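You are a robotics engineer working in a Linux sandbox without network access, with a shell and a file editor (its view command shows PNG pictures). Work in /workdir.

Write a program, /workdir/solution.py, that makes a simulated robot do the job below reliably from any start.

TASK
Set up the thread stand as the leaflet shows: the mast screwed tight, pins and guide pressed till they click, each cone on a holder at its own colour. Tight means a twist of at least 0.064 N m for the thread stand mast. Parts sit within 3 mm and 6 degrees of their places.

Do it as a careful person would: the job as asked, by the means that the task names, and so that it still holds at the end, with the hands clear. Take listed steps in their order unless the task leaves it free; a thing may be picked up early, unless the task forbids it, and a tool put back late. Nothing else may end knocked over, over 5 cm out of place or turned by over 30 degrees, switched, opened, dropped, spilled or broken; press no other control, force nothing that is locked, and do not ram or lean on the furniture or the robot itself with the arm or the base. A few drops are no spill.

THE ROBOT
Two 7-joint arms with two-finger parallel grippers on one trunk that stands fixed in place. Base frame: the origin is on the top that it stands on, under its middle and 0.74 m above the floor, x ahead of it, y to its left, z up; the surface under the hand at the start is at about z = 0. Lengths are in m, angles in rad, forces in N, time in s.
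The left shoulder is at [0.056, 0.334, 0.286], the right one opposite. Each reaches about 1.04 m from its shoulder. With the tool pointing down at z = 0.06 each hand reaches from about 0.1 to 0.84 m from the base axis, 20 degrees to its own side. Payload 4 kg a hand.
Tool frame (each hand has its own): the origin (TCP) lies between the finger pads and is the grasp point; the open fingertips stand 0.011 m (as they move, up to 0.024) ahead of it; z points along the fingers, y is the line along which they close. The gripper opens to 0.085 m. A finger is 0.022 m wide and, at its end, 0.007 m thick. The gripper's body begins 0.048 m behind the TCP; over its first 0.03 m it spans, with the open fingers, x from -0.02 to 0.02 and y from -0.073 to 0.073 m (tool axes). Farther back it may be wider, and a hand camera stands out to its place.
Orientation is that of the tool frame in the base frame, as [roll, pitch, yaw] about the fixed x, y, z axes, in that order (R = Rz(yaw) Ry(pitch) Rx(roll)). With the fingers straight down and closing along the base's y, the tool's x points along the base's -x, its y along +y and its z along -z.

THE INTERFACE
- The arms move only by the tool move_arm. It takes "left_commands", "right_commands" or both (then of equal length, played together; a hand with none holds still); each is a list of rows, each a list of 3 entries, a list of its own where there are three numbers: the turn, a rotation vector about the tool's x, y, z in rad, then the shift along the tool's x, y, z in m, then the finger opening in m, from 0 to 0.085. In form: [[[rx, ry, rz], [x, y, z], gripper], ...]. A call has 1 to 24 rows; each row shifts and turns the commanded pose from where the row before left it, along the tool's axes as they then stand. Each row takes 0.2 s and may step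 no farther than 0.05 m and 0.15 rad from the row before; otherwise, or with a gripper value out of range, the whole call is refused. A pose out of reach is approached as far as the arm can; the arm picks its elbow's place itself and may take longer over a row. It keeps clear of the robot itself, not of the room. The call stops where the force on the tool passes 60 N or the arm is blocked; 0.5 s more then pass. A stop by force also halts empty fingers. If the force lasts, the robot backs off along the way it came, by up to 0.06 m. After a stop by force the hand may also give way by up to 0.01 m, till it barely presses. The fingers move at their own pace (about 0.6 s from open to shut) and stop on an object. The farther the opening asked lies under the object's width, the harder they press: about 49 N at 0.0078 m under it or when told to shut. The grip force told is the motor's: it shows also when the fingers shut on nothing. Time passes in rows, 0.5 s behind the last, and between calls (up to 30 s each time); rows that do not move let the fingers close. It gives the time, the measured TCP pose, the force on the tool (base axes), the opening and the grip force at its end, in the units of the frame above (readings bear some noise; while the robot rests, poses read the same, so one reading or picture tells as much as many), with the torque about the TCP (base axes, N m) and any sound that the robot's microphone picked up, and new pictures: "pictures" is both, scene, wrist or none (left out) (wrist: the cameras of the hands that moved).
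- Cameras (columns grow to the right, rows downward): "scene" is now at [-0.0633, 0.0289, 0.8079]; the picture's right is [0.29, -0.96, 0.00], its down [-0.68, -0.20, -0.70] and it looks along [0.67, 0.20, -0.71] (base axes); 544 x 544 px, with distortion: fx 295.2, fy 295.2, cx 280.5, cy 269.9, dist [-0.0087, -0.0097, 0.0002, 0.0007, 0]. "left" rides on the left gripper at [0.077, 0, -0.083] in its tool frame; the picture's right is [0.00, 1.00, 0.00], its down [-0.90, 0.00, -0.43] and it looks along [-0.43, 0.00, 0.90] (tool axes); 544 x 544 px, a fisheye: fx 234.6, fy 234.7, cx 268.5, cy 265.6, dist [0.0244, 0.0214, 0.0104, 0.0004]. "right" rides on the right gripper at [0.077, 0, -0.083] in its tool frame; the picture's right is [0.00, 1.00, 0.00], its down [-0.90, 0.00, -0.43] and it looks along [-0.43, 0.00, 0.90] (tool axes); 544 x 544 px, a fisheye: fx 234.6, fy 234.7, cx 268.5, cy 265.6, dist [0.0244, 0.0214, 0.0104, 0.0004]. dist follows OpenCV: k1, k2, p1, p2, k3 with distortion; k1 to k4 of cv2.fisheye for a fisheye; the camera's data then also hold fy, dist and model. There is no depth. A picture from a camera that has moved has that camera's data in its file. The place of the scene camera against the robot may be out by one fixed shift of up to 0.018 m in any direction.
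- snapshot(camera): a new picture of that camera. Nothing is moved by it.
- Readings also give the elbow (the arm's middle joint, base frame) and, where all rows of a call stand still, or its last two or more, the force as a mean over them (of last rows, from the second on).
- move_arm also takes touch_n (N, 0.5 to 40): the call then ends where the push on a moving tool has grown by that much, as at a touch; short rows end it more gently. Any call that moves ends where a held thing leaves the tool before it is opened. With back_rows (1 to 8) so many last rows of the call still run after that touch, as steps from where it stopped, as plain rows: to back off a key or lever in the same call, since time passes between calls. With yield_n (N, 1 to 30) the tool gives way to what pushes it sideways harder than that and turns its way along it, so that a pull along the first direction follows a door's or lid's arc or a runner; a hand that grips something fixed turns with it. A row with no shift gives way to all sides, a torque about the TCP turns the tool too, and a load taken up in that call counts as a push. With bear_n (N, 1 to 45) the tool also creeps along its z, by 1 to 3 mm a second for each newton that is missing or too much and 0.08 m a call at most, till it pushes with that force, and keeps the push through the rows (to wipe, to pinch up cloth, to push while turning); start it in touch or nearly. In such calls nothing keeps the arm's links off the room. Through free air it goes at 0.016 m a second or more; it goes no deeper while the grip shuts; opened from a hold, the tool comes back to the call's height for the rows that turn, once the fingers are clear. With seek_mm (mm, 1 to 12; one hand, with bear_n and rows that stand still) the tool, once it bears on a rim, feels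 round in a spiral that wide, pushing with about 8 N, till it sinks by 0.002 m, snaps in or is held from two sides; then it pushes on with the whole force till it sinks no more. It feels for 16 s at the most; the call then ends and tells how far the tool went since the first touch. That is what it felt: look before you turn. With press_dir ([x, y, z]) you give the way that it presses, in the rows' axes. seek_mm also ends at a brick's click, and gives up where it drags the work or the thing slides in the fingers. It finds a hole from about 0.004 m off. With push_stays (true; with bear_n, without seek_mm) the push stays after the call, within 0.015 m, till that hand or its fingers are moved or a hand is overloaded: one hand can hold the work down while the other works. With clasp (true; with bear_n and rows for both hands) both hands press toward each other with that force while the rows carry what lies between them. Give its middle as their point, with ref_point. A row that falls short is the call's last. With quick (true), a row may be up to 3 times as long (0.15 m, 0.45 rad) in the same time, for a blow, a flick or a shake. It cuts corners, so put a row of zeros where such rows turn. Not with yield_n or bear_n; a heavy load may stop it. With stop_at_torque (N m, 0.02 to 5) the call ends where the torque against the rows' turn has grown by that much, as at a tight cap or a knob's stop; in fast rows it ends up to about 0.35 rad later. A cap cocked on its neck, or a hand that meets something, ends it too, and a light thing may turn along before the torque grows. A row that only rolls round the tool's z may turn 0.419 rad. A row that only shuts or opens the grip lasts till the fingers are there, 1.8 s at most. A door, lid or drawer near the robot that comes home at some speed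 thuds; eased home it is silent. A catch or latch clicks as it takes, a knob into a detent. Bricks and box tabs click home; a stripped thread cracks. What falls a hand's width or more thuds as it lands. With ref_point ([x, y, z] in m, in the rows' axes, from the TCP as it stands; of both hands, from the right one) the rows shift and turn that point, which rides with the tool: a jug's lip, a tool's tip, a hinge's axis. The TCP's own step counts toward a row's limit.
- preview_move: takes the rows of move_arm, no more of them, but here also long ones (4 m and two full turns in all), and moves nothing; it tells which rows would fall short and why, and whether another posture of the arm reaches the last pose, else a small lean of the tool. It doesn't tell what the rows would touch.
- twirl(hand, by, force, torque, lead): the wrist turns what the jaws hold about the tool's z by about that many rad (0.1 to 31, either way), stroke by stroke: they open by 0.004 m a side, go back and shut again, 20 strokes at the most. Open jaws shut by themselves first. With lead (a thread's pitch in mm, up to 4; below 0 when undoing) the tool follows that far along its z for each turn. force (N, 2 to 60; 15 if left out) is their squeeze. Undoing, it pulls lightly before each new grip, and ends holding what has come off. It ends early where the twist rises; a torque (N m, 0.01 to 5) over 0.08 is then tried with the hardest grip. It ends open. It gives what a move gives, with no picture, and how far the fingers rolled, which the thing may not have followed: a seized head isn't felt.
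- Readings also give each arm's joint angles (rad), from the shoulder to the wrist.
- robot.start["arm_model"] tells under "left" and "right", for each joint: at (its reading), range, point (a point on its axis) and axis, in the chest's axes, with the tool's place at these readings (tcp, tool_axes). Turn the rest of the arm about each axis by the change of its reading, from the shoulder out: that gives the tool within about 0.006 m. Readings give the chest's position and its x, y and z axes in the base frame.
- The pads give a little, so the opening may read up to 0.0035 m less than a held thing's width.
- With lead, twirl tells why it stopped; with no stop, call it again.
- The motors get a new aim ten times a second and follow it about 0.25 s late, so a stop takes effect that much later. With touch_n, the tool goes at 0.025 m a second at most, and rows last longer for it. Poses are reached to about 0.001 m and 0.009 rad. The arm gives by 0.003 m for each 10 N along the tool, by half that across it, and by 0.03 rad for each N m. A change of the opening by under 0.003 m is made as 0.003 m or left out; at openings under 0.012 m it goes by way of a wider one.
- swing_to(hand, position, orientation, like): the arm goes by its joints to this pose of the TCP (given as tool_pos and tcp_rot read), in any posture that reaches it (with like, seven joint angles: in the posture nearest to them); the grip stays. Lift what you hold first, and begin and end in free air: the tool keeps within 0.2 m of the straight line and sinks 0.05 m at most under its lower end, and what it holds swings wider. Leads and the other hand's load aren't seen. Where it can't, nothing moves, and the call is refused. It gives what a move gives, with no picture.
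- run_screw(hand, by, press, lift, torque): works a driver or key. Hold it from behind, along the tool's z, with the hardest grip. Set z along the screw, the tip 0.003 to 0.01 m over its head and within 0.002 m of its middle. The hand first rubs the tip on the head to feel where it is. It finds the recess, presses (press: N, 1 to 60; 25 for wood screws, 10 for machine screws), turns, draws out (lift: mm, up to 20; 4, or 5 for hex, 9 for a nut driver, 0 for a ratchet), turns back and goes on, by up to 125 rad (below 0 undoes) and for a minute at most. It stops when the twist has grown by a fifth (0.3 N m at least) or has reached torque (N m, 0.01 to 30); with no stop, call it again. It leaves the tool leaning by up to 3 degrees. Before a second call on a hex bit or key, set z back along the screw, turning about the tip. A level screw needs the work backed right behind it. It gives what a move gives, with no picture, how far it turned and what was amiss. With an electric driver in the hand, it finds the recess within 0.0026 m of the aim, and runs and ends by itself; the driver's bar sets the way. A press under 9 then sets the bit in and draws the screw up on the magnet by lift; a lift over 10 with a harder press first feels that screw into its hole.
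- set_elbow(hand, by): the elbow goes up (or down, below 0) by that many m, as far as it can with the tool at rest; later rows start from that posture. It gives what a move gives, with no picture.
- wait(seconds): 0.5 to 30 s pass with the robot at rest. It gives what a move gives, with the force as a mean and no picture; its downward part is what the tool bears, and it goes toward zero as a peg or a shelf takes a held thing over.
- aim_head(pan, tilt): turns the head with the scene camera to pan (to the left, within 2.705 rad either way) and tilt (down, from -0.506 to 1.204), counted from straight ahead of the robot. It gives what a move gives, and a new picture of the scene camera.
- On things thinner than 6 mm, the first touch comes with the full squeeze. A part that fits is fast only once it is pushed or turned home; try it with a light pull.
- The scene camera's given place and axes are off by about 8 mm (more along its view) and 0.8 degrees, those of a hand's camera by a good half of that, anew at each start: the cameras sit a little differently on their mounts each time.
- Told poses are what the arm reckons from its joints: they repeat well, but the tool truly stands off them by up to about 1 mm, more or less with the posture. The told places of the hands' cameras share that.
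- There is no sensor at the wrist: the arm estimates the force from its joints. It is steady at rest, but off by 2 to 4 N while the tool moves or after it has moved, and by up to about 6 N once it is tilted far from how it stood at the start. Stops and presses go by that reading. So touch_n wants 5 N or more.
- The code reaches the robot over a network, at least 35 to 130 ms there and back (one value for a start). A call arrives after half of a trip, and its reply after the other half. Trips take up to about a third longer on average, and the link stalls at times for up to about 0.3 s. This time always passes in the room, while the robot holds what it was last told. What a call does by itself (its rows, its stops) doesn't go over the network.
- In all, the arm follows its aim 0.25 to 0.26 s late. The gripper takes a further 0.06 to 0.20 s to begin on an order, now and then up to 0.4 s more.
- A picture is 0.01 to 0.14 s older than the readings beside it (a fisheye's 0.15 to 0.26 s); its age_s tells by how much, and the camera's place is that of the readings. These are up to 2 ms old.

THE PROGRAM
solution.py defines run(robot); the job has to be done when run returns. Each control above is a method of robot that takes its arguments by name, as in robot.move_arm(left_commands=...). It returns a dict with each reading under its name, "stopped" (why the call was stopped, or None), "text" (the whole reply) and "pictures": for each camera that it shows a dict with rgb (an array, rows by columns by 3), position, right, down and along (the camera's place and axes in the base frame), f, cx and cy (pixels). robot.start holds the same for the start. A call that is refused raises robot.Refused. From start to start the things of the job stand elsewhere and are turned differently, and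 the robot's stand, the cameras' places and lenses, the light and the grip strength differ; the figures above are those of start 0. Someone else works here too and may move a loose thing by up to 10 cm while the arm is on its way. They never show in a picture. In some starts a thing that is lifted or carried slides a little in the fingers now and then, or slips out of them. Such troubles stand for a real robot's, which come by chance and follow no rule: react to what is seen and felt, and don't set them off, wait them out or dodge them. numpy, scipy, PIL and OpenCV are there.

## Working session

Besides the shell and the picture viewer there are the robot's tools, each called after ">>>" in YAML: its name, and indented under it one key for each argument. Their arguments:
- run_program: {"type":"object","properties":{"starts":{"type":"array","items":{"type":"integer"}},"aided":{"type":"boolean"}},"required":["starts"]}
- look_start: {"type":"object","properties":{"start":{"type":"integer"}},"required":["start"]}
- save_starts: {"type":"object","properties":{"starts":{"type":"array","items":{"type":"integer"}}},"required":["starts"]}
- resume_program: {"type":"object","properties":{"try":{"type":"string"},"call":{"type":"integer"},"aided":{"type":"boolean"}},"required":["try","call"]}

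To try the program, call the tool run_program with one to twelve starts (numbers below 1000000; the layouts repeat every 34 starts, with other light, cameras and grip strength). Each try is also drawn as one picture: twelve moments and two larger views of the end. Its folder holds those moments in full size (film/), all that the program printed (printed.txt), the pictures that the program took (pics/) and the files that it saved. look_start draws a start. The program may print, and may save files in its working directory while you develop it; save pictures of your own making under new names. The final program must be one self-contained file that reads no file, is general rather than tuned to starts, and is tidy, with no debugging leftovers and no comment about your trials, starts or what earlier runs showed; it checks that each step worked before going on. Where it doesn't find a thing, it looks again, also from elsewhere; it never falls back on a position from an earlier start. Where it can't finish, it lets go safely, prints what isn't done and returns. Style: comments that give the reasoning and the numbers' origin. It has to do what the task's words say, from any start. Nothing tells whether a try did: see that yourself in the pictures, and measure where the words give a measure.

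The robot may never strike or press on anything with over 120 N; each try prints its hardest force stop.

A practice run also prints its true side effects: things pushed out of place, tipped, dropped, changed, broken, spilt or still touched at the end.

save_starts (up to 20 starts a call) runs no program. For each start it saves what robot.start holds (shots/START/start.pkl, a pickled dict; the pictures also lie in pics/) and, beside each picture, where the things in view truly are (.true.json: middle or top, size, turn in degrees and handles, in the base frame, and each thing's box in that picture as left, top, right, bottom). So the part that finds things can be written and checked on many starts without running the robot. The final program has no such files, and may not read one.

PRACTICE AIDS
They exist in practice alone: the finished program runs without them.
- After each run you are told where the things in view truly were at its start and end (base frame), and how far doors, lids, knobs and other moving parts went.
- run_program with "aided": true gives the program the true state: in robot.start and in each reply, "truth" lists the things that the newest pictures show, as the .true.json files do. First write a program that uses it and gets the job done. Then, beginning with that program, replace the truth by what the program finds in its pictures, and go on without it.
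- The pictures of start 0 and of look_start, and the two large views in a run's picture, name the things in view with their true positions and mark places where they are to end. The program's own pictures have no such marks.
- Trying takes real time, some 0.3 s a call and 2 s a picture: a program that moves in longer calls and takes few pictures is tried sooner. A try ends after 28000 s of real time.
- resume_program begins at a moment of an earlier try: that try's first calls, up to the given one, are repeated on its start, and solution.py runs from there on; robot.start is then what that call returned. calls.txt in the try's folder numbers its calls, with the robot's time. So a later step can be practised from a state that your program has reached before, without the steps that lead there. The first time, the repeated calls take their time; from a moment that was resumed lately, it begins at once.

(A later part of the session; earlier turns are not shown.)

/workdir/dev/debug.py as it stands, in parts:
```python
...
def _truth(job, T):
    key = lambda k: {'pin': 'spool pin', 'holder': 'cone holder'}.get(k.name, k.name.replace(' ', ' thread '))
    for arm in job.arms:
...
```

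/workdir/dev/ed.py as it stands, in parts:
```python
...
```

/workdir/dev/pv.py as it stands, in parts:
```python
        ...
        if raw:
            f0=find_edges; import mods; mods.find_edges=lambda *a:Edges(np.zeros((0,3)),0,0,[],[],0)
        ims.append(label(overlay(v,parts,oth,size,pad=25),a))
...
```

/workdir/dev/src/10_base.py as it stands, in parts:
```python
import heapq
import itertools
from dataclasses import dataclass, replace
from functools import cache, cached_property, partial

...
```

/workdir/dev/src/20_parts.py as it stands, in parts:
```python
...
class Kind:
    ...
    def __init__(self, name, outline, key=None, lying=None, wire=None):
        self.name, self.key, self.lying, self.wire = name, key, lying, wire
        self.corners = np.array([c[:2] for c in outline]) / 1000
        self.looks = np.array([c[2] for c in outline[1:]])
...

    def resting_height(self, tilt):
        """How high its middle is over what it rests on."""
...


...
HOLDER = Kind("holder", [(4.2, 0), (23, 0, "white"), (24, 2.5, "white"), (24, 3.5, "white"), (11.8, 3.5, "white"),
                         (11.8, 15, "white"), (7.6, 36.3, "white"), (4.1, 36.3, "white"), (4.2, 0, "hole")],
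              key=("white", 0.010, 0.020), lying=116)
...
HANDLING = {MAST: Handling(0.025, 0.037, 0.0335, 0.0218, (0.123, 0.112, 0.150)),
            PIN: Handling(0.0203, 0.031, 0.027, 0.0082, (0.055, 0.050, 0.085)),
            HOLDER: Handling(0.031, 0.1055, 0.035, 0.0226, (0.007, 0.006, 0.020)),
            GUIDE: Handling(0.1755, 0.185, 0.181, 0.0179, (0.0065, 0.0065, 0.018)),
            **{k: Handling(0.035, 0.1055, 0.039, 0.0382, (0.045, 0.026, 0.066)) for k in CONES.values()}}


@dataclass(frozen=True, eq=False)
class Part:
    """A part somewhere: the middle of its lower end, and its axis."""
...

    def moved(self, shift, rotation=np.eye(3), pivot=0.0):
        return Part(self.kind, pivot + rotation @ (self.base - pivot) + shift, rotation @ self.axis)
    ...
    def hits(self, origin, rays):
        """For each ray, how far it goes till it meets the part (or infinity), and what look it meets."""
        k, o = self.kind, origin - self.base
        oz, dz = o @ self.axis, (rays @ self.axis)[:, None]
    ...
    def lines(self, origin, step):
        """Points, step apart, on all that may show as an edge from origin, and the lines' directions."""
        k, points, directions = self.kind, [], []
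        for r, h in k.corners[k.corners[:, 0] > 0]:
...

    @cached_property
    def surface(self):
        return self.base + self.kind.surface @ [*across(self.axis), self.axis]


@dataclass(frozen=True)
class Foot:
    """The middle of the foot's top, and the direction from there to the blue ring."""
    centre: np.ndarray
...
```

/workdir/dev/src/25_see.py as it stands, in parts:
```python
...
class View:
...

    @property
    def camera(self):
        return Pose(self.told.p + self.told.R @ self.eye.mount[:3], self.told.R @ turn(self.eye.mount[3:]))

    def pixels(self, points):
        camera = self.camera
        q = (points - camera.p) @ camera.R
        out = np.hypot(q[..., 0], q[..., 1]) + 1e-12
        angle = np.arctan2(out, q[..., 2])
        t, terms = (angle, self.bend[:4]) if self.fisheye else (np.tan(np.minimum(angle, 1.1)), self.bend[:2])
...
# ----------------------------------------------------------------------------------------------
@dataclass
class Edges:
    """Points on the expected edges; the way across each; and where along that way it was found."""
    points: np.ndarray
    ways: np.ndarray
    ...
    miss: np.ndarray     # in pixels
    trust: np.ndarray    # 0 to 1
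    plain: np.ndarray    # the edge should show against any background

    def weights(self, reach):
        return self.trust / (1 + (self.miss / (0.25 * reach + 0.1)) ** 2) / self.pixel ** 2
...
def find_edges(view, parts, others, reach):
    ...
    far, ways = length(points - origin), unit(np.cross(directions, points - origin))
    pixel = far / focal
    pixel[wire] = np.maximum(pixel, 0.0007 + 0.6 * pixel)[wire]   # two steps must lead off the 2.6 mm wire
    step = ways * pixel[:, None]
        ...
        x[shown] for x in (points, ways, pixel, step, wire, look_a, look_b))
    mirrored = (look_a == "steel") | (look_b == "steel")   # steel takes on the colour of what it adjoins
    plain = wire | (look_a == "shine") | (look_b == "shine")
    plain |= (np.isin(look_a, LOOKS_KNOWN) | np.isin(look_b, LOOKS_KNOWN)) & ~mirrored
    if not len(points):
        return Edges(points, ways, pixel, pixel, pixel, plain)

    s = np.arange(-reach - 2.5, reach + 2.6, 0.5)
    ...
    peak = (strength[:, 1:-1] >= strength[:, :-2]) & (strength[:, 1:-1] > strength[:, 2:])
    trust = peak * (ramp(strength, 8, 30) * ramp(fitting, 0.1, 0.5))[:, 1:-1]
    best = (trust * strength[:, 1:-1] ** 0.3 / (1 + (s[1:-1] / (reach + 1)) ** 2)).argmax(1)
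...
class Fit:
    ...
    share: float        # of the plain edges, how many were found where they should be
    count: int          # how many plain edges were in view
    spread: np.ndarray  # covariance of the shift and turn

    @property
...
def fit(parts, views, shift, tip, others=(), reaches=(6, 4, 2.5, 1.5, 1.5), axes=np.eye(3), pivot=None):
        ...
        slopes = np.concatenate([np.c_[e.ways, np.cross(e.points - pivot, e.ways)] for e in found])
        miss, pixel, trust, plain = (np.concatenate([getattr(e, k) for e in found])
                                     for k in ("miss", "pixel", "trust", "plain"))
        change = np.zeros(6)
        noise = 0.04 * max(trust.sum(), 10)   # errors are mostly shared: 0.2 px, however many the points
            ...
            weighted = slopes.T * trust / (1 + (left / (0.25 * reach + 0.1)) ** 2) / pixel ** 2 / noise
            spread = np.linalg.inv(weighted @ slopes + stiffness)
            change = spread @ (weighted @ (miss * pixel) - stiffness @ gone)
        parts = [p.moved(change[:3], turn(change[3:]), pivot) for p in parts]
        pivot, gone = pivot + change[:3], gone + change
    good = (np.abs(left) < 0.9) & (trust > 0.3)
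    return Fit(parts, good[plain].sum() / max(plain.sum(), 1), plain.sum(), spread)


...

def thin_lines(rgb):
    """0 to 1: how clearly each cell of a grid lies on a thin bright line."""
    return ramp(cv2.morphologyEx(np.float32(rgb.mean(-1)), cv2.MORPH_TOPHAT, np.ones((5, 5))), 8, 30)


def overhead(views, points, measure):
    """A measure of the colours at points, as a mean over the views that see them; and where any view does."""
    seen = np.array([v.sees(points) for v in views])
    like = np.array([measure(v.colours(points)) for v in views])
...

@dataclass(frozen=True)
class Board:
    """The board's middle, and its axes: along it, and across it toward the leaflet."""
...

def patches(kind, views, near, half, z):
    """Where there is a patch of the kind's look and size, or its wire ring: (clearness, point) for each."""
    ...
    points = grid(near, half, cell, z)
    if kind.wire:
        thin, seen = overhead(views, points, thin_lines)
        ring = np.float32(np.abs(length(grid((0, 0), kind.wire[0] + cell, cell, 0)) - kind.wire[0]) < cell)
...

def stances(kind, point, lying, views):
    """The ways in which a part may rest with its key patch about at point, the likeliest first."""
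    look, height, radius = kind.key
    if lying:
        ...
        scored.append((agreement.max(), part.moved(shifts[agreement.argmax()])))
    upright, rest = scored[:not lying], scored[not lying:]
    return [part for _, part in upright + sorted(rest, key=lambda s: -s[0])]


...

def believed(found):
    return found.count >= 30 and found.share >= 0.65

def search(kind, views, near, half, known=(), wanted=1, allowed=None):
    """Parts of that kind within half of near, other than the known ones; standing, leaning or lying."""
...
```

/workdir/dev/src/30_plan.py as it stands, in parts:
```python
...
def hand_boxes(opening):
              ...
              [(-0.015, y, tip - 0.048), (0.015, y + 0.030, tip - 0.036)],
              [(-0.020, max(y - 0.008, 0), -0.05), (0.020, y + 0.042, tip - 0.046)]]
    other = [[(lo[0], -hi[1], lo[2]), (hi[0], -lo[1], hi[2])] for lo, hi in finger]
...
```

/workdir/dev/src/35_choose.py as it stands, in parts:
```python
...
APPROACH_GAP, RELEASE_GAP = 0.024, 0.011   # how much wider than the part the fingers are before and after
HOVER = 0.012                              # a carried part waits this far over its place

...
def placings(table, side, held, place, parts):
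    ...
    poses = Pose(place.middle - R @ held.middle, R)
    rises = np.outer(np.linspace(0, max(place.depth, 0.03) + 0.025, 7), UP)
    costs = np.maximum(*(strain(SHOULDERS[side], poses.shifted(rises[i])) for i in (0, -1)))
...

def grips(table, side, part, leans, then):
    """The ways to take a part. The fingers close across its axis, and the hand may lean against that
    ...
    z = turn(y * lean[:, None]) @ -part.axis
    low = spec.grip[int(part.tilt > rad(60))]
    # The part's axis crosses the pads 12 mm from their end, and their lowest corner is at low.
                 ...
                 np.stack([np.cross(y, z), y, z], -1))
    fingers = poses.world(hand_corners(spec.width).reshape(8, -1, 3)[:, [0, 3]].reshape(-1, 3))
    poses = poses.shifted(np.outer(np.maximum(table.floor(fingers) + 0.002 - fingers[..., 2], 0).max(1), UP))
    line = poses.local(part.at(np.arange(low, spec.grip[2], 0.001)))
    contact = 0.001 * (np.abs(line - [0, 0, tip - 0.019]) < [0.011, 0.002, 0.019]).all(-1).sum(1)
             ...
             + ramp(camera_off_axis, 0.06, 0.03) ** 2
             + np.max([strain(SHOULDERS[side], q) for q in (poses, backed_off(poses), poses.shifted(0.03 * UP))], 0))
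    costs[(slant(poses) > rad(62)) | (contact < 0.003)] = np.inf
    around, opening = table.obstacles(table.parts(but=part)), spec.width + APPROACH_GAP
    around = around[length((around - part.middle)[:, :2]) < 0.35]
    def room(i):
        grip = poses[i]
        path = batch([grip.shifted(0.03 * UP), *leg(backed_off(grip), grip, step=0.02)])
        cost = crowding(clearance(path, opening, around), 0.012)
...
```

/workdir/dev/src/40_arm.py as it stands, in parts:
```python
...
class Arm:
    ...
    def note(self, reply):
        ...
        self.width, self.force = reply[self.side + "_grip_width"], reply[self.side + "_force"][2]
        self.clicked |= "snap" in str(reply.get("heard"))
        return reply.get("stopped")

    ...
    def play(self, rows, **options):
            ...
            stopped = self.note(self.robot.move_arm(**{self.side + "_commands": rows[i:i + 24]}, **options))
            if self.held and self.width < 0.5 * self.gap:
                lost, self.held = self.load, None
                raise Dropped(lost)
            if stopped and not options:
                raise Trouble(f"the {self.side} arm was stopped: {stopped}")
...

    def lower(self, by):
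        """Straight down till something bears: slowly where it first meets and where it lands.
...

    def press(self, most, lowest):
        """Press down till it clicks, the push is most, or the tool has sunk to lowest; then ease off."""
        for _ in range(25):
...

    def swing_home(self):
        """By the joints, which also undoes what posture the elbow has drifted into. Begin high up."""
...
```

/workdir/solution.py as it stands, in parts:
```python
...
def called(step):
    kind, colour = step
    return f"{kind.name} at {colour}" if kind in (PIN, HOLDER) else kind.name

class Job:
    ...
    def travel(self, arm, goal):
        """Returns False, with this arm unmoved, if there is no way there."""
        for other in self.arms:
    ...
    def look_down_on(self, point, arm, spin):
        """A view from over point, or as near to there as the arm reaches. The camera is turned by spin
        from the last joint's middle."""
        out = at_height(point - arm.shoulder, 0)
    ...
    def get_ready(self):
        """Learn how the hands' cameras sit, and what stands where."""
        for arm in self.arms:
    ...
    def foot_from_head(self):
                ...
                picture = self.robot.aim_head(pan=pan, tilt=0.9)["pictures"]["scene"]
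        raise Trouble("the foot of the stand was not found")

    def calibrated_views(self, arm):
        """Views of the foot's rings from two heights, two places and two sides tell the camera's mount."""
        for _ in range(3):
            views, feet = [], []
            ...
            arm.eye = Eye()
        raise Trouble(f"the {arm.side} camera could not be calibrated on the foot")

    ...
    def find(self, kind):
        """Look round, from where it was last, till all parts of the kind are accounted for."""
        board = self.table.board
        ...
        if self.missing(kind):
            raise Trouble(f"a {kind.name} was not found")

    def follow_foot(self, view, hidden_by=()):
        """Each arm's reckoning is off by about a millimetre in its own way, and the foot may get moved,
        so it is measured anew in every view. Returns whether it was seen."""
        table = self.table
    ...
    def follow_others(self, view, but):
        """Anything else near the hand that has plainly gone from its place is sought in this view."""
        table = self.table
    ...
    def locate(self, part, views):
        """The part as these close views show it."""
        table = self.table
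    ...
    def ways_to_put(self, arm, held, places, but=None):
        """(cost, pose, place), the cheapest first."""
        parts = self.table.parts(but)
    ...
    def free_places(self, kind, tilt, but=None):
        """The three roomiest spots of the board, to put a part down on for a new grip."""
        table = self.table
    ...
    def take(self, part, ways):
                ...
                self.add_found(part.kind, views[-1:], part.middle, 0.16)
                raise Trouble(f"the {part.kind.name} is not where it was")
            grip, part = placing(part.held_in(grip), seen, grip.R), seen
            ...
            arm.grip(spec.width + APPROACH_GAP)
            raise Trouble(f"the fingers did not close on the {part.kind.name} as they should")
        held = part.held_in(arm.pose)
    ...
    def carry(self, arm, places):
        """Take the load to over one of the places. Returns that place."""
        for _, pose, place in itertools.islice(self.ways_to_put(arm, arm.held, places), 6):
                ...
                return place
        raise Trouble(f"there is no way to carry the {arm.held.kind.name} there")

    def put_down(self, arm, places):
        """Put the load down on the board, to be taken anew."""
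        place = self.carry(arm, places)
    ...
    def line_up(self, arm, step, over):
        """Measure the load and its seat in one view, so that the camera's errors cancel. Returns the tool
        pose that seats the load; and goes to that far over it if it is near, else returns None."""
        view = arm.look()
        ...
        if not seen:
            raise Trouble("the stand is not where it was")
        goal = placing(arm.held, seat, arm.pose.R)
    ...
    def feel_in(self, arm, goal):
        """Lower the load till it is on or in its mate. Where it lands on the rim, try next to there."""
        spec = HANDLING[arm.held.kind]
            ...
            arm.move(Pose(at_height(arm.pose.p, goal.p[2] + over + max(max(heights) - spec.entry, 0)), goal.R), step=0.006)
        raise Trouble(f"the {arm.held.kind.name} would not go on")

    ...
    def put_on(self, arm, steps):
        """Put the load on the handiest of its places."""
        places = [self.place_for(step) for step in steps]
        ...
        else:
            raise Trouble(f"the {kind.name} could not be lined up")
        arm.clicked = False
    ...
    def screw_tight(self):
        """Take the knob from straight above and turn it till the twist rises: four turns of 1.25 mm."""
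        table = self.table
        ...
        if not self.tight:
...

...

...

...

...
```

View /workdir/dev/a.png

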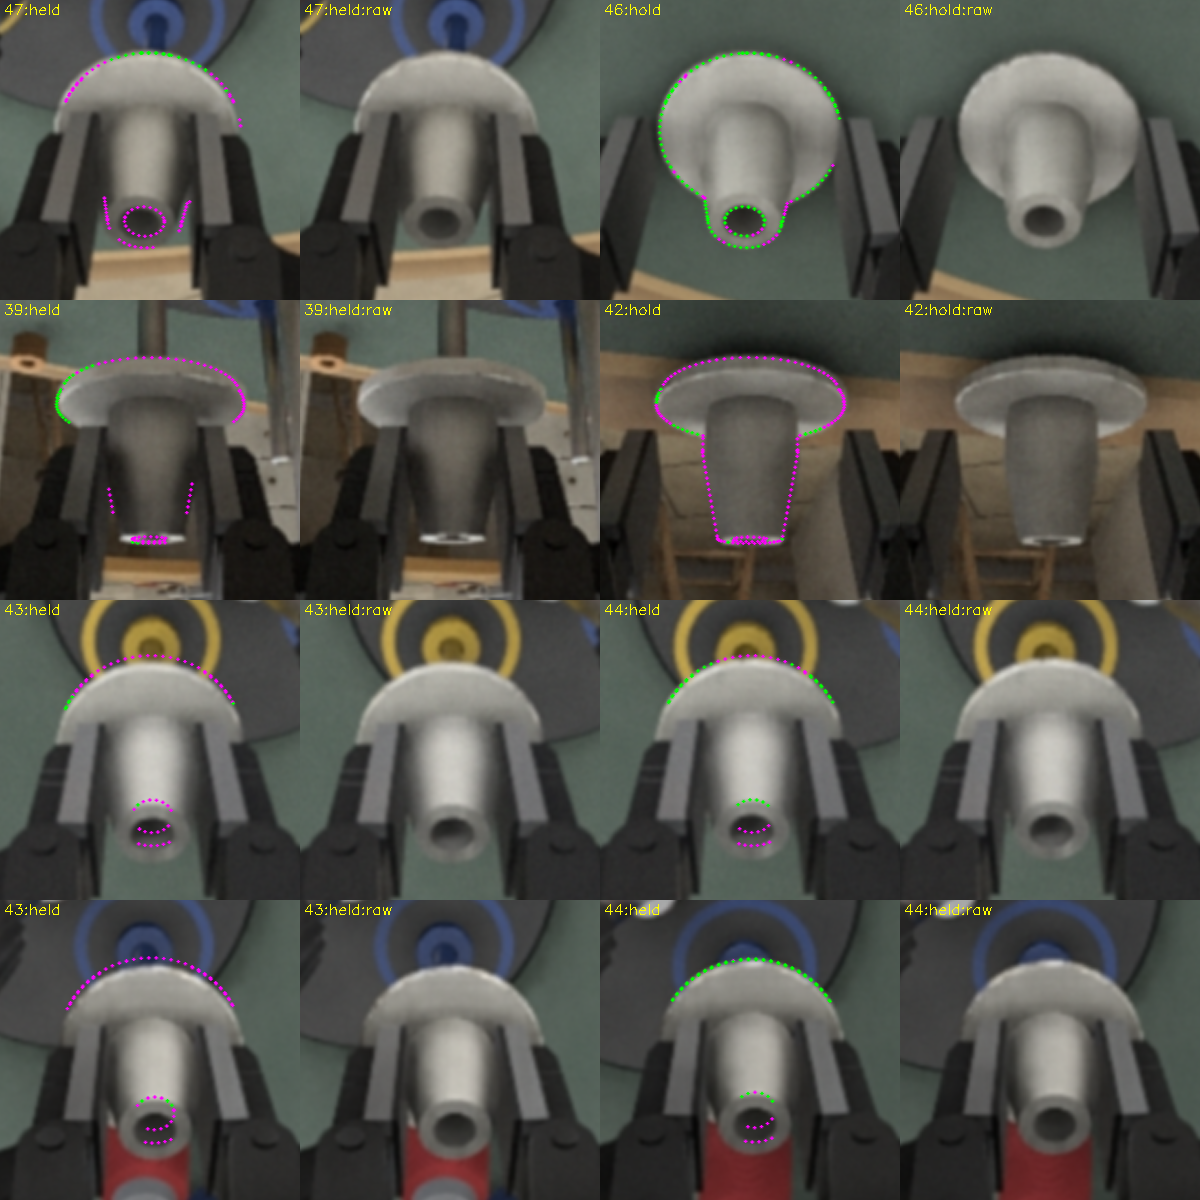

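```bash
cd /workdir/dev; python - <<'E'
from ed import *
sub('30','''[(-0.020, max(y - 0.008, 0), -0.05)''','''[(-0.020, max(y - 0.008, min(y, 0.013)), -0.05)''')
sub('20','''(4.1, 36.3, "white")''','''(4.1, 36.3, "top")''')
sub('25','''    trust: np.ndarray    # 0 to 1
    plain: np.ndarray    # the edge should show against any background
''','''    trust: np.ndarray    # 0 to 1
    plain: np.ndarray    # the edge should show against any background
    right: np.ndarray    # it was found, and with the colours that it should have
''')
sub('25','''    pixel = far / focal
''','''    pixel = np.maximum(far / focal, 0.0005)   # the outlines are no truer than that
''')
sub('25','''    mirrored = (look_a == "steel") | (look_b == "steel")   # steel takes on the colour of what it adjoins
    plain = wire | (look_a == "shine") | (look_b == "shine")
    plain |= (np.isin(look_a, LOOKS_KNOWN) | np.isin(look_b, LOOKS_KNOWN)) & ~mirrored
    if not len(points):
        return Edges(points, ways, pixel, pixel, pixel, plain)
''','''
    def borders(*looks):
        return np.isin(look_a, looks) | np.isin(look_b, looks)

    # Steel takes on the colour of what it adjoins, and a top face differs from its sides only in shade.
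    plain = wire | borders("shine") | borders(*LOOKS_KNOWN) & ~borders("steel", "top")
    if not len(points):
        return Edges(points, ways, pixel, pixel, pixel, plain, plain)
''')
between('25','''    trust = peak * (ramp(strength, 8, 30)''','''

@dataclass
class Fit:''','''    # Hues hold in any light. White, black and shine fade in the hand's shadow, so they count for less.
    fitting = ramp(fitting, 0.1, 0.5)
    least = np.where(borders(*COLOURS, "wood") & plain, 0, 0.4)[:, None]
    trust = peak * (ramp(strength, 6, 24) * np.maximum(fitting * np.where(plain, 1, 0.6)[:, None], least))[:, 1:-1]
    best = (trust * strength[:, 1:-1] ** 0.3 / (1 + (s[1:-1] / (reach + 1)) ** 2)).argmax(1)
    rows = np.arange(len(best))
    low, top, high = (strength[rows, best + i] for i in range(3))
    miss = s[best + 1] + 0.25 * np.clip((high - low) / np.maximum(2 * top - low - high, 1e-6), -1, 1)
    trust = trust[rows, best]
    return Edges(points, ways, pixel, miss, trust, plain, plain & (np.minimum(trust, fitting[rows, best + 1]) > 0.3))
''')
sub('25','''    count: int          # how many plain edges were in view
''','''    count: int          # how many plain edges were in view
    support: float      # of all edges, how many showed at all where they should be
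''')
sub('25','''        miss, pixel, trust, plain = (np.concatenate([getattr(e, k) for e in found])
                                     for k in ("miss", "pixel", "trust", "plain"))
''','''        miss, pixel, trust, plain, right = (np.concatenate([getattr(e, k) for e in found])
                                            for k in ("miss", "pixel", "trust", "plain", "right"))
''')
sub('25','''    good = (np.abs(left) < 0.9) & (trust > 0.3)
    return Fit(parts, good[plain].sum() / max(plain.sum(), 1), plain.sum(), spread)
''','''    near = np.abs(left) < 0.9
    return Fit(parts, (near & right).sum() / max(plain.sum(), 1), plain.sum(), (near & (trust > 0.15)).sum() / max(len(near), 1))
''')
sub('25','''    spread: np.ndarray  # covariance of the shift and turn
''','')
sub('25','''            spread = np.linalg.inv(weighted @ slopes + stiffness)
            change = spread @ (weighted @ (miss * pixel) - stiffness @ gone)
''','''            change = np.linalg.solve(weighted @ slopes + stiffness, weighted @ (miss * pixel) - stiffness @ gone)
''')
open('src/25_see.py','a').write('''

def track(load, view):
    """A held part as the view shows it. It may have slid down in the fingers, or swung about the pads."""
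    pads, squeeze = view.tool.p + 0.008 * view.tool.R[:, 2], view.tool.R[:, 1]
    slides = unit(UP - squeeze * squeeze[2])
    options = dict(axes=np.column_stack([np.cross(squeeze, slides), squeeze, slides]), pivot=pads)

    def tried(slide, swing, reaches):
        guess = load.moved(-slide * slides, about(squeeze, swing), pads)
        found = fit([guess], [view], (0.0008, 0.0006, 0.002), (0.008, 0.04 if swing else 0.008, 0.008),
                    reaches=reaches, **options)
        return found.support - 0.05 * (slide != 0) - 0.12 * (swing != 0), found   # the simplest story wins a tie

    score, best = tried(0, 0, (4, 2.5, 1.5))
    if score < 0.75:
        guesses = list(itertools.product(np.arange(0, 0.025, 0.004), np.arange(-4, 5) * 0.1))
        guesses.sort(key=lambda guess: -tried(*guess, (3,))[0])
        score, best = max([(score, best), *(tried(*guess, (4, 2.5, 1.5)) for guess in guesses[:5])], key=lambda s: s[0])
    return best
''')
sub('pv.py','Edges(np.zeros((0,3)),0,0,[],[],0)','Edges(np.zeros((0,3)),0,0,[],[],0,0)')
E
cat > t9.py <<'E'
from pv import *
import collections
R=collections.defaultdict(list); bad=[]
key = lambda k: {'pin': 'spool pin', 'holder': 'cone holder'}.get(k.name, k.name.replace(' ', ' thread '))
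rng=np.random.default_rng(0)
for run in sys.argv[1:]:
    P=load(f'/workdir/runs/{run}/pics.pkl')
    for i,p in enumerate(P):
        if not p.get('held') or P[i-1].get('held') or p['held'][0]=='pin': continue
        v,t,h=state(p)
        x=min([x for x in things(p['truth']) if x['name'].endswith(key(h.kind))],key=lambda x:length(x['centre']-h.middle))
        ft=[x for x in things(p['truth']) if 'foot' in x['name']][0]
        foot,_=fit_foot(t.foot,[v],t.stand+[h]); c=np.array(x['centre'])+np.r_[(foot.centre-ft['centre'])[:2],0]
        pads=v.tool.p+.008*v.tool.R[:,2]; k=h.kind.name.split()[-1]
        R[k,'blind'].append([*(np.abs((h.middle-c))*1000),abs(np.degrees(h.tilt)-x['tilt']),0,0])
        for nm,sl,sw in (('none',0,0),('slide',rng.uniform(.003,.02),0),('swing',rng.uniform(0,.005),rng.choice([-1,1])*rng.uniform(.08,.35))):
            g=h.moved(sl*UP).moved(0,about(v.tool.R[:,1],sw),pads); t0=time.time()
            f=track(g,v); e=(f.part.middle-c)*1000; dt=abs(np.degrees(f.part.tilt)-x['tilt'])
            R[k,nm].append([*np.abs(e),dt,f.support,time.time()-t0])
            if length(e)>3.5 or dt>2.5: bad.append('%s %d %s %s %s %.1f sup %.2f'%(run[4:],i,k,nm,np.round(e,1),dt,f.support))
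for k,r in R.items(): r=np.array(r); print(*k,len(r),'mean',np.round(r.mean(0),2),'max',np.round(r.max(0)[:4],1),'minsup %.2f'%r[:,4].min())
print(len(bad),*bad[:14],sep='\n')
E
python t9.py 020_start{0,1,2,3,4,6,7,8,10}
```

```text
mast blind 9 mean [0.72 0.61 0.55 0.26 0.   0.  ] max [1.9 1.6 1.3 0.9] minsup 0.00
mast none 9 mean [0.61 0.35 0.45 0.37 0.78 0.05] max [1.7 0.9 0.9 0.8] minsup 0.65
mast slide 9 mean [0.65 0.34 0.33 0.37 0.79 0.39] max [1.7 0.9 1.  0.8] minsup 0.66
mast swing 9 mean [0.68 0.36 0.45 0.45 0.78 0.36] max [1.9 0.9 1.1 0.8] minsup 0.64
holder blind 20 mean [0.73 0.54 0.87 0.46 0.   0.  ] max [2.4 1.9 3.2 1.7] minsup 0.00
holder none 20 mean [0.64 0.55 1.31 0.62 0.84 0.08] max [1.9 1.4 2.9 3.7] minsup 0.56
holder slide 20 mean [0.71 0.57 1.53 0.45 0.88 0.35] max [2.  1.5 3.4 1.4] minsup 0.75
holder swing 20 mean [0.69 0.56 1.19 0.94 0.87 0.31] max [2.  1.6 2.6 3.4] minsup 0.66
cone blind 16 mean [0.93 0.85 0.58 0.34 0.   0.  ] max [2.2 2.5 2.5 1.7] minsup 0.00
cone none 16 mean [0.63 0.72 0.77 0.37 0.84 0.06] max [1.7 1.7 1.9 1.5] minsup 0.62
cone slide 16 mean [0.66 0.73 0.83 0.36 0.84 0.33] max [1.6 1.6 2.5 1.5] minsup 0.66
cone swing 16 mean [0.65 0.7  0.84 0.42 0.84 0.42] max [1.6 1.8 2.3 0.9] minsup 0.63
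guide blind 5 mean [1.07 0.38 0.34 0.27 0.   0.  ] max [1.8 0.9 0.8 0.6] minsup 0.00
guide none 5 mean [0.63 0.31 1.04 0.32 0.77 0.05] max [1.2 0.7 1.6 0.8] minsup 0.72
guide slide 5 mean [0.69 0.31 1.07 0.7  0.8  0.22] max [1.2 0.8 2.2 2.2] minsup 0.74
guide swing 5 mean [0.71 0.42 0.98 2.29 0.77 0.22] max [1.2 0.7 1.9 6.5] minsup 0.62
5
start1 43 holder swing [ 0.4 -0.2  0.2] 3.1 sup 0.76
start2 43 holder none [ 0.3 -1.4 -0.7] 3.7 sup 0.65
start2 43 holder slide [ 0.6 -1.5  3.4] 0.8 sup 0.85
start2 43 holder swing [ 0.5 -1.6  0.2] 3.4 sup 0.66
start7 68 guide swing [-0.4 -0.6  0.5] 6.5 sup 0.62
```

```bash
cd /workdir/dev; grep -h "press " ../runs/020_start*/log.txt | awk '{print $3, $NF}' | tr '\n' ';'; echo; python - <<'E'
from ed import *
# ---- parts
sub('20','''        self.name, self.key, self.lying, self.wire = name, key, lying, wire
''','''        self.name, self.outline, self.key, self.lying, self.wire = name, outline, key, lying, wire
''')
sub('20','''    def resting_height(self, tilt):''','''    @cached_property
    def on_its_side(self):
        """How it looks when it lies: steel then mirrors the ceiling, over most of its width."""
        steel = np.r_[self.looks == "steel", False] | np.r_[False, self.looks == "steel"]
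        return Kind(self.name, [(r * (0.8 if narrow else 1), h, look and look[0].replace("steel", "shine"))
                                for (r, h, *look), narrow in zip(self.outline, steel)])

    def resting_height(self, tilt):''')
sub('20','''    def moved(self, shift''','''    @property
    def lies(self):
        return self.tilt > rad(55)

    @cached_property
    def shape(self):
        return self.kind.on_its_side if self.lies else self.kind

    def moved(self, shift''')
sub('20','k, o = self.kind, origin - self.base','k, o = self.shape, origin - self.base')
sub('20','k, points, directions = self.kind, [], []','k, points, directions = self.shape, [], []')
sub('20','Handling(0.031, 0.1055, 0.035,','Handling(0.031, 0.1055, 0.0995,')
sub('20','Handling(0.035, 0.1055, 0.039,','Handling(0.035, 0.1055, 0.0995,')
sub('20','Handling(0.0203, 0.031, 0.027,','Handling(0.0203, 0.0314, 0.028,')
sub('35','int(part.tilt > rad(60))','int(part.lies)')
# ---- searching
between('25','def thin_lines(rgb):','''

def overhead(''','''def thin_lines(rgb):
    """0 to 1: how clearly each cell of a grid lies on a thin white line."""
    return ramp(cv2.morphologyEx(np.float32(rgb.min(-1)), cv2.MORPH_TOPHAT, np.ones((5, 5))), 8, 30)
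''')
between('25','def patches(kind','''

def stances(''','''def peaks(score, apart):
    """The cells that score best within so many cells, and not too badly."""
    return (score == cv2.dilate(score, np.ones((2 * int(apart) + 1,) * 2))) & (score > 0.12)


def patches(kind, views, near, half, z):
    """Where there is a patch of the kind's look and size, or its wire ring: (clearness, point) for each."""
    look, _, radius = kind.key
    cell = 0.002 if kind.wire else 0.004
    points = grid(near, half, cell, z)
    if kind.wire:
        thin, seen = overhead(views, points, thin_lines)
        ring = np.float32(np.abs(length(grid((0, 0), kind.wire[0] + cell, cell, 0)) - kind.wire[0]) < cell)
        score = cv2.filter2D(thin, -1, ring / ring.sum()) - cv2.blur(thin, ring.shape)
    else:
        like, seen = overhead(views, points, partial(likeness, look))
        score = cv2.GaussianBlur(like, (0, 0), 0.5 * radius / cell) - cv2.GaussianBlur(like, (0, 0), 1.6 * radius / cell)
    found = peaks(score, radius / cell) & seen
    return list(zip(score[found], points[found]))


def bars(views, near, half, z):
    """Where there is a bright bar like a lying pin: (clearness, part) for each."""
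    cell = 0.002
    points = grid(near, half, cell, z)
    bright, _ = overhead(views, points, lambda rgb: thin_lines(rgb) * np.sqrt(likeness("shine", rgb)))
    axes, spots, scores = heading(rad(np.arange(0, 180, 5.0))), grid((0, 0), 0.056, cell, 0), []
    for axis in axes:
        along, beside = np.abs(spots @ axis), np.abs(spots @ np.cross(UP, axis))
        bar = np.float32((along < PIN.height / 2) & (beside < 0.003))
        around = np.float32((along < 0.054) & (beside < 0.010) & ((along > 0.046) | (beside > 0.006)))
        beyond = around * (beside < 0.003)   # a longer line is no pin
        scores.append(cv2.filter2D(bright, -1, bar / bar.sum() - around / around.sum() - 0.3 * beyond / beyond.sum()))
    score, which = np.max(scores, 0), np.argmax(scores, 0)
    found = peaks(score, 10) & (score > 0.25)
    return [(s, Part(PIN, point - axis * PIN.height / 2, axis))
            for s, point, axis in zip(score[found], points[found], axes[which[found]])]
''')
between('25','def stances(','''    if kind.wire:
        return [Part''','''def stances(kind, point, tilts, views):
    """The ways in which a part may rest with its key patch about at point, the likeliest first."""
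    look, height, radius = kind.key
    axes = []
    for tilt in rad(tilts):
        count = 1 + int(16 * np.sin(tilt))
        axes += list(about(heading(np.arange(count) * 2 * np.pi / count), tilt) @ UP)
''')
sub('25','''    upright, rest = scored[:not lying], scored[not lying:]
    return [part for _, part in upright + sorted(rest, key=lambda s: -s[0])]
''','''    return [part for _, part in sorted(scored, key=lambda s: (s[1].tilt > 0, -s[0]))]
''')
between('25','def search(','''

def track(''','''def search(kind, views, near, half, known, wanted, allowed, level=BOARD_TOP / 2):
    """Parts of that kind within half of near, other than the known ones, that rest about on that level:
    upright, tipped over an edge, or lying."""
    if kind is PIN:
        spots = [((0, -score), part.middle, part) for score, part in bars(views, near, half, level + PIN.radius)]
    else:
        poses = [((0,) if kind is COLLARED else (0, 17), kind.key[1])]
        poses += [((kind.lying,), 0.9 * kind.key[2])] if kind.lying else []
        poses += [((35, 60), kind.key[1] / 2 + kind.key[2] / 2)] if level > BOARD_TOP else []   # propped on something
        spots = [((rank if score > 0.2 else rank + 0.5, -score), point, tilts) for rank, (tilts, height) in enumerate(poses)
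                 for score, point in patches(kind, views, near, half, level + height)]
    found = []
    for _, point, hint in sorted((s for s in spots if allowed(s[1])), key=lambda s: s[0])[:12 + 6 * wanted]:
        parts = [*known, *found]
        if len(found) == wanted or any(length(p.surface - point).min() < 0.6 * kind.key[2] for p in parts):
            continue
        seeing = sorted((v for v in views if v.sees(point[None])[0]), key=lambda v: length(v.camera.p - point))
        seeing = [v for v in seeing if v.eye is seeing[0].eye][:3]   # the two arms disagree by up to 3 mm
        best = None
        for guess in [hint] if kind is PIN else stances(kind, point, hint, seeing)[:4]:
            rough = fit([guess], seeing, (0.01, 0.01, 0.004), (0.08, 0.08, 0.3), parts, (10, 7, 5))
            tried = refit(rough.part, seeing, parts)
            best = tried if best is None or tried.share > best.share else best
            if tried.share > 0.75 or best.share < 0.2:
                break
        if believed(best) and all(length(p.middle - best.part.middle) > 0.015 for p in parts if p.kind is kind):
            found.append(best.part)
    return found
''')
sub('25','np.arange(0, 0.025, 0.004), np.arange(-4, 5) * 0.1)','np.arange(-1, 8) * 0.0035, np.arange(-5, 6) * 0.075)')
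sub('25','''guesses[:5])], key=lambda s: s[0])''','''guesses[:8])], key=lambda s: s[0])''')
sub('20','''look and look[0].replace("steel", "shine"))
''','''*("shine" if x == "steel" else x for x in look))
''')
# ---- arm
sub('40','''        self.clicked |= "snap" in str(reply.get("heard"))
''','''        heard = str(reply.get("heard"))
        self.clicked = "snap" in heard or self.clicked and "pop" not in heard   # it pops when it comes out again
''')
sub('40','self.width < 0.5 * self.gap','self.width < 0.003')
sub('40','''            if stopped and not options:''','''            if stopped and not (options and "as was asked" in stopped):''')
between('40','    def lower(self, by):','''
    def press(''','''    def hop(self, goal):
        """A short way over things: up first and down last."""
        top = max(self.pose.p[2], goal.p[2])
        self.settle(Pose(at_height(self.pose.p, top), self.pose.R), 0.002)
        self.settle(Pose(at_height(goal.p, top), goal.R), 0.0015)
        self.settle(goal)

    def lower(self, by, force=7):
        """Straight down till something bears; returns whether something did. A touch is told 0.25 s late,
        so rows of 1.5 mm overshoot by some 4 N; longer ones serve where no touch is expected. The force
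        reading wanders while the arm moves, so a touch counts when it recurs at the same height."""
        self.free_force, lowest, last = self.force, self.pose.p[2] - by, np.inf
        down = self.pose.R.T @ -UP
        for _ in range(5):
            way = self.pose.p[2] - lowest
            steps = [0.0015] * 8 + [0.003] * int((way - 0.028) / 0.003) if way > 0.05 else []
            steps += [0.0015] * max(int((way - sum(steps)) / 0.0015 + 1), 1)
            if not self.play([[[0, 0, 0], (down * step).tolist(), self.opening] for step in steps], touch_n=force):
                return False
            if self.clicked or self.pose.p[2] > last - 0.0012:
                break
            last = self.pose.p[2]
        return True
''')
sub('35','''HOVER = 0.012                              # a carried part waits this far over its place''','''HOVER = 0.026   # a carried part waits this far over its place, since it may have slid down in the fingers''')
sub('35','''np.linspace(0, max(place.depth, 0.03) + 0.025, 7)''','''np.linspace(0, max(place.depth, 0.028) + HOVER, 7)''')
sub('35','''@dataclass(frozen=True)
class Place:''','''@dataclass(frozen=True, eq=False)
class Place:''')
E
cat > src/50_job.py <<'E'


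# ----------------------------------------------------------------------------------------------
# The job
# ----------------------------------------------------------------------------------------------
# The leaflet's steps, each a list of (kind, colour of its place); within a step the order is free.
STEPS = [[(MAST, None)], [(PIN, c) for c in COLOURS], [(HOLDER, c) for c in COLOURS],
         [(CONES[c], c) for c in COLOURS], [(GUIDE, None)]]
LEANS = np.array([0, *(s * a for a in (8, 15, 22, 30, 38, 45, 52, 60, 68, 75, 83, 90, 100, 110) for s in (1, -1))])
TWIST = 0.2        # N m: three times what the task calls tight, half of what the fingers can give
HARDEST = 53       # N: a click takes up to 45, and the arm stops itself at 60
MOST_TROUBLES = 8  # in a row, before the job is given up
# Where to feel for a hole, in units of the step between tries. Across the fingers a part is centred
# by them, so the first tries are along them.
FEELING = sorted(((x + y % 2 / 2, y * 0.87) for x in range(-4, 4) for y in range(-2, 3)),
                 key=lambda q: np.hypot(q[0], 1.4 * q[1]))[:15]


def called(step):
    kind, colour = step
    return f"{kind.name} at {colour}" if kind in (PIN, HOLDER) else kind.name


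class Job:
    def __init__(self, robot):
        self.robot, self.table = robot, Table()
        self.arms = [Arm(robot, side) for side in SHOULDERS]
        self.workers = []   # the arms that reach the stand and whose cameras are calibrated
        self.slack = None   # the step whose part is on the stand, but not yet screwed or clicked home
        self.hint = None    # where a part that has gone was last

    # -- getting about -------------------------------------------------------------------------
    def travel(self, arm, goal):
        """Returns False, with this arm unmoved, if there is no way there."""
        for other in self.arms:
            if other is not arm:
                self.park(other)
        for _, stops in itertools.islice(routes(self.table, arm.side, arm.pose, goal, arm.gap, arm.held), 4):
            if arm.can_follow(stops):
                arm.follow(stops)
                return True
        return False

    def park(self, arm):
        if arm.parked:
            return
        ways = routes(self.table, arm.side, arm.pose, arm.parking, arm.gap, None) if self.table.foot else ()
        for _, stops in itertools.islice(ways, 4):
            if arm.can_follow(stops):
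                arm.follow(stops)
                break
        else:
            arm.climb()
        arm.swing_home()

    def look_down_on(self, point, arm, spin):
        """A view from over point, or as near to there as the arm reaches. The camera is turned by spin
        from the last joint's middle."""
        out = at_height(point - arm.shoulder, 0)
        farthest = np.sqrt((MOST_REACH - 0.012) ** 2 - (point[2] + WRIST_TO_TCP - arm.shoulder[2]) ** 2)
        place = at_height(arm.shoulder + unit(out) * np.clip(length(out), 0.24, farthest), point[2])
        arm.opening = OPEN
        if self.travel(arm, pointing_down(place, np.arctan2(out[1], out[0]) + np.pi + spin)):
            return [arm.look()]
        return []

    def nearest_arm(self, point):
        return min(self.workers, key=lambda a: abs(length((point - a.shoulder)[:2]) - 0.45) + 0.12 * a.parked)

    def reach_over(self, point, opening):
        """Bring a hand over point with its fingers straight down and its last joint in mid range."""
        poses = pointing_down(np.tile(point, (len(SPINS), 1)), SPINS)
        for arm in sorted(self.workers, key=lambda a: a.parked):
            costs = strain(arm.shoulder, poses) + posture(arm.shoulder, poses)[:, 6] ** 2
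            around = self.table.obstacles([p for p in self.table.parts() if length((p.base - point)[:2]) > 0.01])
            for i in np.flatnonzero(np.isfinite(costs)):
                costs[i] += 3 * crowding(clearance(batch([poses[i], poses[i].shifted(-0.03 * UP)]), opening, around), 0.012)
            arm.opening = opening
            if np.isfinite(costs.min()) and self.travel(arm, poses[costs.argmin()]):
                return arm
        raise Trouble("neither hand gets over the stand")

    # -- finding things ------------------------------------------------------------------------
    def get_ready(self):
        """Learn how the hands' cameras sit, and what stands where."""
        table = self.table
        for arm in self.arms:   # both out of the way before either swings
            if not arm.parked:
                arm.climb()
        for arm in self.arms:
            arm.swing_home()
        table.foot = self.foot_from_head()
        seen = {arm: self.calibrated_views(arm) for arm in self.arms}
        views = [view for some in seen.values() for view in some]
        if not views:
            raise Trouble("neither hand gets over the foot")
        board, green = spot_board(views, table.foot.centre)
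        collared = search(COLLARED, views, board.centre, 0.35, [], 3, lambda p: board.outside(p) < -0.015)
        if green < 0.5 or not collared:
            raise Trouble("the board with its pins was not found")
        # The pins stand on the board's far side from the leaflet.
        side = -np.sign(board.local(np.mean([c.base for c in collared], 0))[1])
        table.board = board = replace(board, toward_leaflet=side * board.toward_leaflet)
        self.workers = [arm for arm in self.arms if seen[arm]]
        for end in sorted((-0.2, 0.2), key=lambda s: self.nearest_arm(board.centre + s * board.along).parked):
            views += self.survey(board.centre + end * board.along)
        for kind in (*CONES.values(), HOLDER, MAST, GUIDE, PIN):
            self.add_found(kind, views, board.centre, 0.45)

    def foot_from_head(self):
        picture = self.robot.snapshot(camera="scene")["pictures"]["scene"]
        for pan in (0.0, 0.7, -0.7, None):
            score, foot = spot_foot(View(picture, Eye()), (0.5, 0.0), 0.6)
            if score > 0.03:
                return foot
            if pan is not None:
                picture = self.robot.aim_head(pan=pan, tilt=0.9)["pictures"]["scene"]
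        raise Trouble("the foot of the stand was not found")

    def calibrated_views(self, arm):
        """Views of the foot's rings from two heights, two places and two sides tell the camera's mount.
        There are none if the arm does not get down over the foot."""
        for _ in range(3):
            arm.eye, views, feet = Eye(), [], []
            for back, z, spin in ((0.12, 0.22, -1.75), (0, 0.22, -1.75), (0, 0.15, -1.75), (0, 0.15, 1.75), (0.12, 0.22, 1.75)):
                centre = self.table.foot.centre
                seen = self.look_down_on(at_height(centre + back * unit(at_height(arm.shoulder - centre, 0)), z), arm, spin)
                if not seen and z < 0.2 and len(views) < 3:
                    return []
                for view in seen:
                    score, foot = spot_foot(view, centre, 0.2)
                    if score > 0.1:
                        self.table.foot = foot
                        views.append(view)
                        feet.append(foot)
            if len(views) >= 4:
                foot, share = calibrate(feet, views)
                if share > 0.7:
                    self.table.foot = foot
                    balance(foot, views)
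                    return views
        raise Trouble(f"the {arm.side} camera could not be calibrated on the foot")

    def survey(self, point, height=0.23):
        """Two views of a spot, from opposite sides."""
        arm = self.nearest_arm(point)
        spins = (-1.4, 1.4) if posture(arm.shoulder, arm.pose)[6] > 0 else (1.4, -1.4)   # the nearer one first
        return [view for spin in spins for view in self.look_down_on(at_height(point, height), arm, spin)]

    def open_steps(self, kind=None):
        return [step for steps in STEPS for step in steps if step not in self.table.done and kind in (None, step[0])]

    def missing(self, kind):
        return len(self.open_steps(kind)) - sum(p.kind is kind for p in self.table.loose)

    def add_found(self, kind, views, near, half):
        table = self.table
        if kind is PIN and views:
            table.collars += [replace(p, kind=COLLAR) for p in search(
                COLLARED, views, near, half, table.parts(), 3 - len(table.collars), lambda p: table.board.outside(p) < -0.015)]
            for collar in table.collars:
                pin = replace(collar, kind=PIN)
                if self.missing(PIN) and all(length(p.base - pin.base) > 0.01 for p in table.loose) and stands(
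                        pin, views, table.parts()):
                    table.loose.append(pin)
        for level, allowed in ((BOARD_TOP / 2, lambda p: table.board.outside(p) < 0.25 and table.floor(p) < 0.05),
                               (FOOT_TOP + 0.003, lambda p: length((p - table.foot.centre)[:2]) < FOOT_RADIUS + 0.04)):
            if views and self.missing(kind):
                table.loose += search(kind, views, near, half, table.parts(), self.missing(kind), allowed, level)

    def find(self, kind):
        """Look round, from where it was last, till all parts of the kind are accounted for."""
        board = self.table.board
        points = [board.centre + a * board.along + b * board.toward_leaflet
                  for a, b in ((0, -0.03), (0.18, 0), (-0.18, 0), (0.36, 0), (-0.36, 0), (0.12, -0.2), (-0.12, -0.2))]
        if self.hint is not None:
            points = [self.hint, *sorted(points, key=lambda p: length(p - self.hint))]
        for point in points:
            if not self.missing(kind):
                return
            views = self.survey(point)
            for view in views:
                self.follow_foot(view)
                self.follow_others(view)
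            for step in self.open_steps(kind):   # a part that fell may have fallen onto its seat
                if kind in (HOLDER, *CONES.values()) and views and self.missing(kind) and self.is_seated(step, views, 0.7):
                    self.table.done.append(step)
            self.add_found(kind, views, point, 0.25)
        if self.missing(kind):
            raise Trouble(f"a {kind.name} was not found")

    def follow_foot(self, view, hidden_by=()):
        """Each arm's reckoning is off by about a millimetre in its own way, and the foot may get moved,
        so it is measured anew in every view. Returns whether it was seen."""
        table = self.table
        others = [*table.parts(), *hidden_by]
        foot, found = fit_foot(table.foot, [view], others)
        if found.count > 100 and found.share < 0.5:
            _, foot = spot_foot(view, table.foot.centre, 0.15)
            foot, found = fit_foot(foot or table.foot, [view], hidden_by, (10, 7, 4, 2.5, 1.5))
        if found.count > 60 and found.share >= 0.5:
            table.foot = foot
            return True
        return False

    def follow_others(self, view, but=None):
        """Anything else near the hand that has plainly gone from its place is sought in this view."""
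        table = self.table
        for part in [p for p in table.loose if p is not but and p.kind is not PIN]:
            if length(part.middle - view.camera.p) < 0.35 and view.sees(part.surface[::9]).mean() > 0.8:
                found = fit([part], [view], 0.004, 0.05, table.parts(but=part), (5, 3, 1.5))
                if found.count > 50 and found.share < 0.3:
                    for moved in search(part.kind, [view], part.middle, 0.15, table.parts(but=part), 1, np.any):
                        table.loose[table.loose.index(part)] = moved

    def locate(self, part, views):
        """The part as these close views show it."""
        table = self.table
        for collar in table.collars:   # it shows better than the pin in it
            if part.kind is PIN and not part.lies and length(collar.base - part.base) < 0.006:
                found = refit(replace(collar, kind=COLLARED), views, [p for p in table.parts(but=part) if p is not collar])
                return replace(found.part, kind=PIN) if found.support > 0.45 else None
        found = refit(part, views, table.parts(but=part))
        return found.part if found.support > 0.45 and found.count > 20 else None

    def is_seated(self, step, views, support=0.45):
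        """Whether the views show the step's part on its seat."""
        seat = self.table.seat(*step)
        others = [self.table.seat(*s) for s in self.table.done if s != step]
        found = fit([seat], views, (0.001, 0.001, 0.004), 0.02, others + self.table.foot.bosses, pivot=seat.base)
        return found.support > support and found.share > 0.3 and abs(found.part.base[2] - seat.base[2]) < 0.0035

    # -- choosing ------------------------------------------------------------------------------
    def place_for(self, step):
        spec = HANDLING[step[0]]
        return Place(self.table.seat(*step).middle, depth=spec.entry - spec.seat)

    def ways_to_put(self, arm, held, places, but=None):
        """(cost, pose, place), the cheapest first."""
        parts = self.table.parts(but)
        ways = [zip(placings(self.table, arm.side, held, place, parts), itertools.repeat(place)) for place in places]
        return ((cost, pose, place) for (cost, pose), place in heapq.merge(*ways, key=lambda way: way[0][0]))

    def ways_to_take(self, part, places):
        """(cost, arm, grip, the part as meant) for the grips from which it can be put on one of the places."""
        def by(arm, meant):
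            def then(held):
                return next(self.ways_to_put(arm, held, places, but=part), NO_WAY)[0]
            return ((cost + 0.25 * arm.parked, arm, grip, meant)
                    for cost, grip in grips(self.table, arm.side, meant, self.table.parts(but=part), LEANS, then))
        either_way = [Part(PIN, part.at(PIN.height), -part.axis)] * (part.kind is PIN and bool(part.lies))   # its ends are alike
        return heapq.merge(*itertools.starmap(by, itertools.product(self.workers, [part, *either_way])), key=lambda way: way[0])

    def free_places(self, kind, tilt, but=None):
        """The three roomiest spots of the board, to put a part down on for a new grip."""
        table = self.table
        spots = grid(table.board.centre, 0.3, 0.02, BOARD_TOP).reshape(-1, 3)
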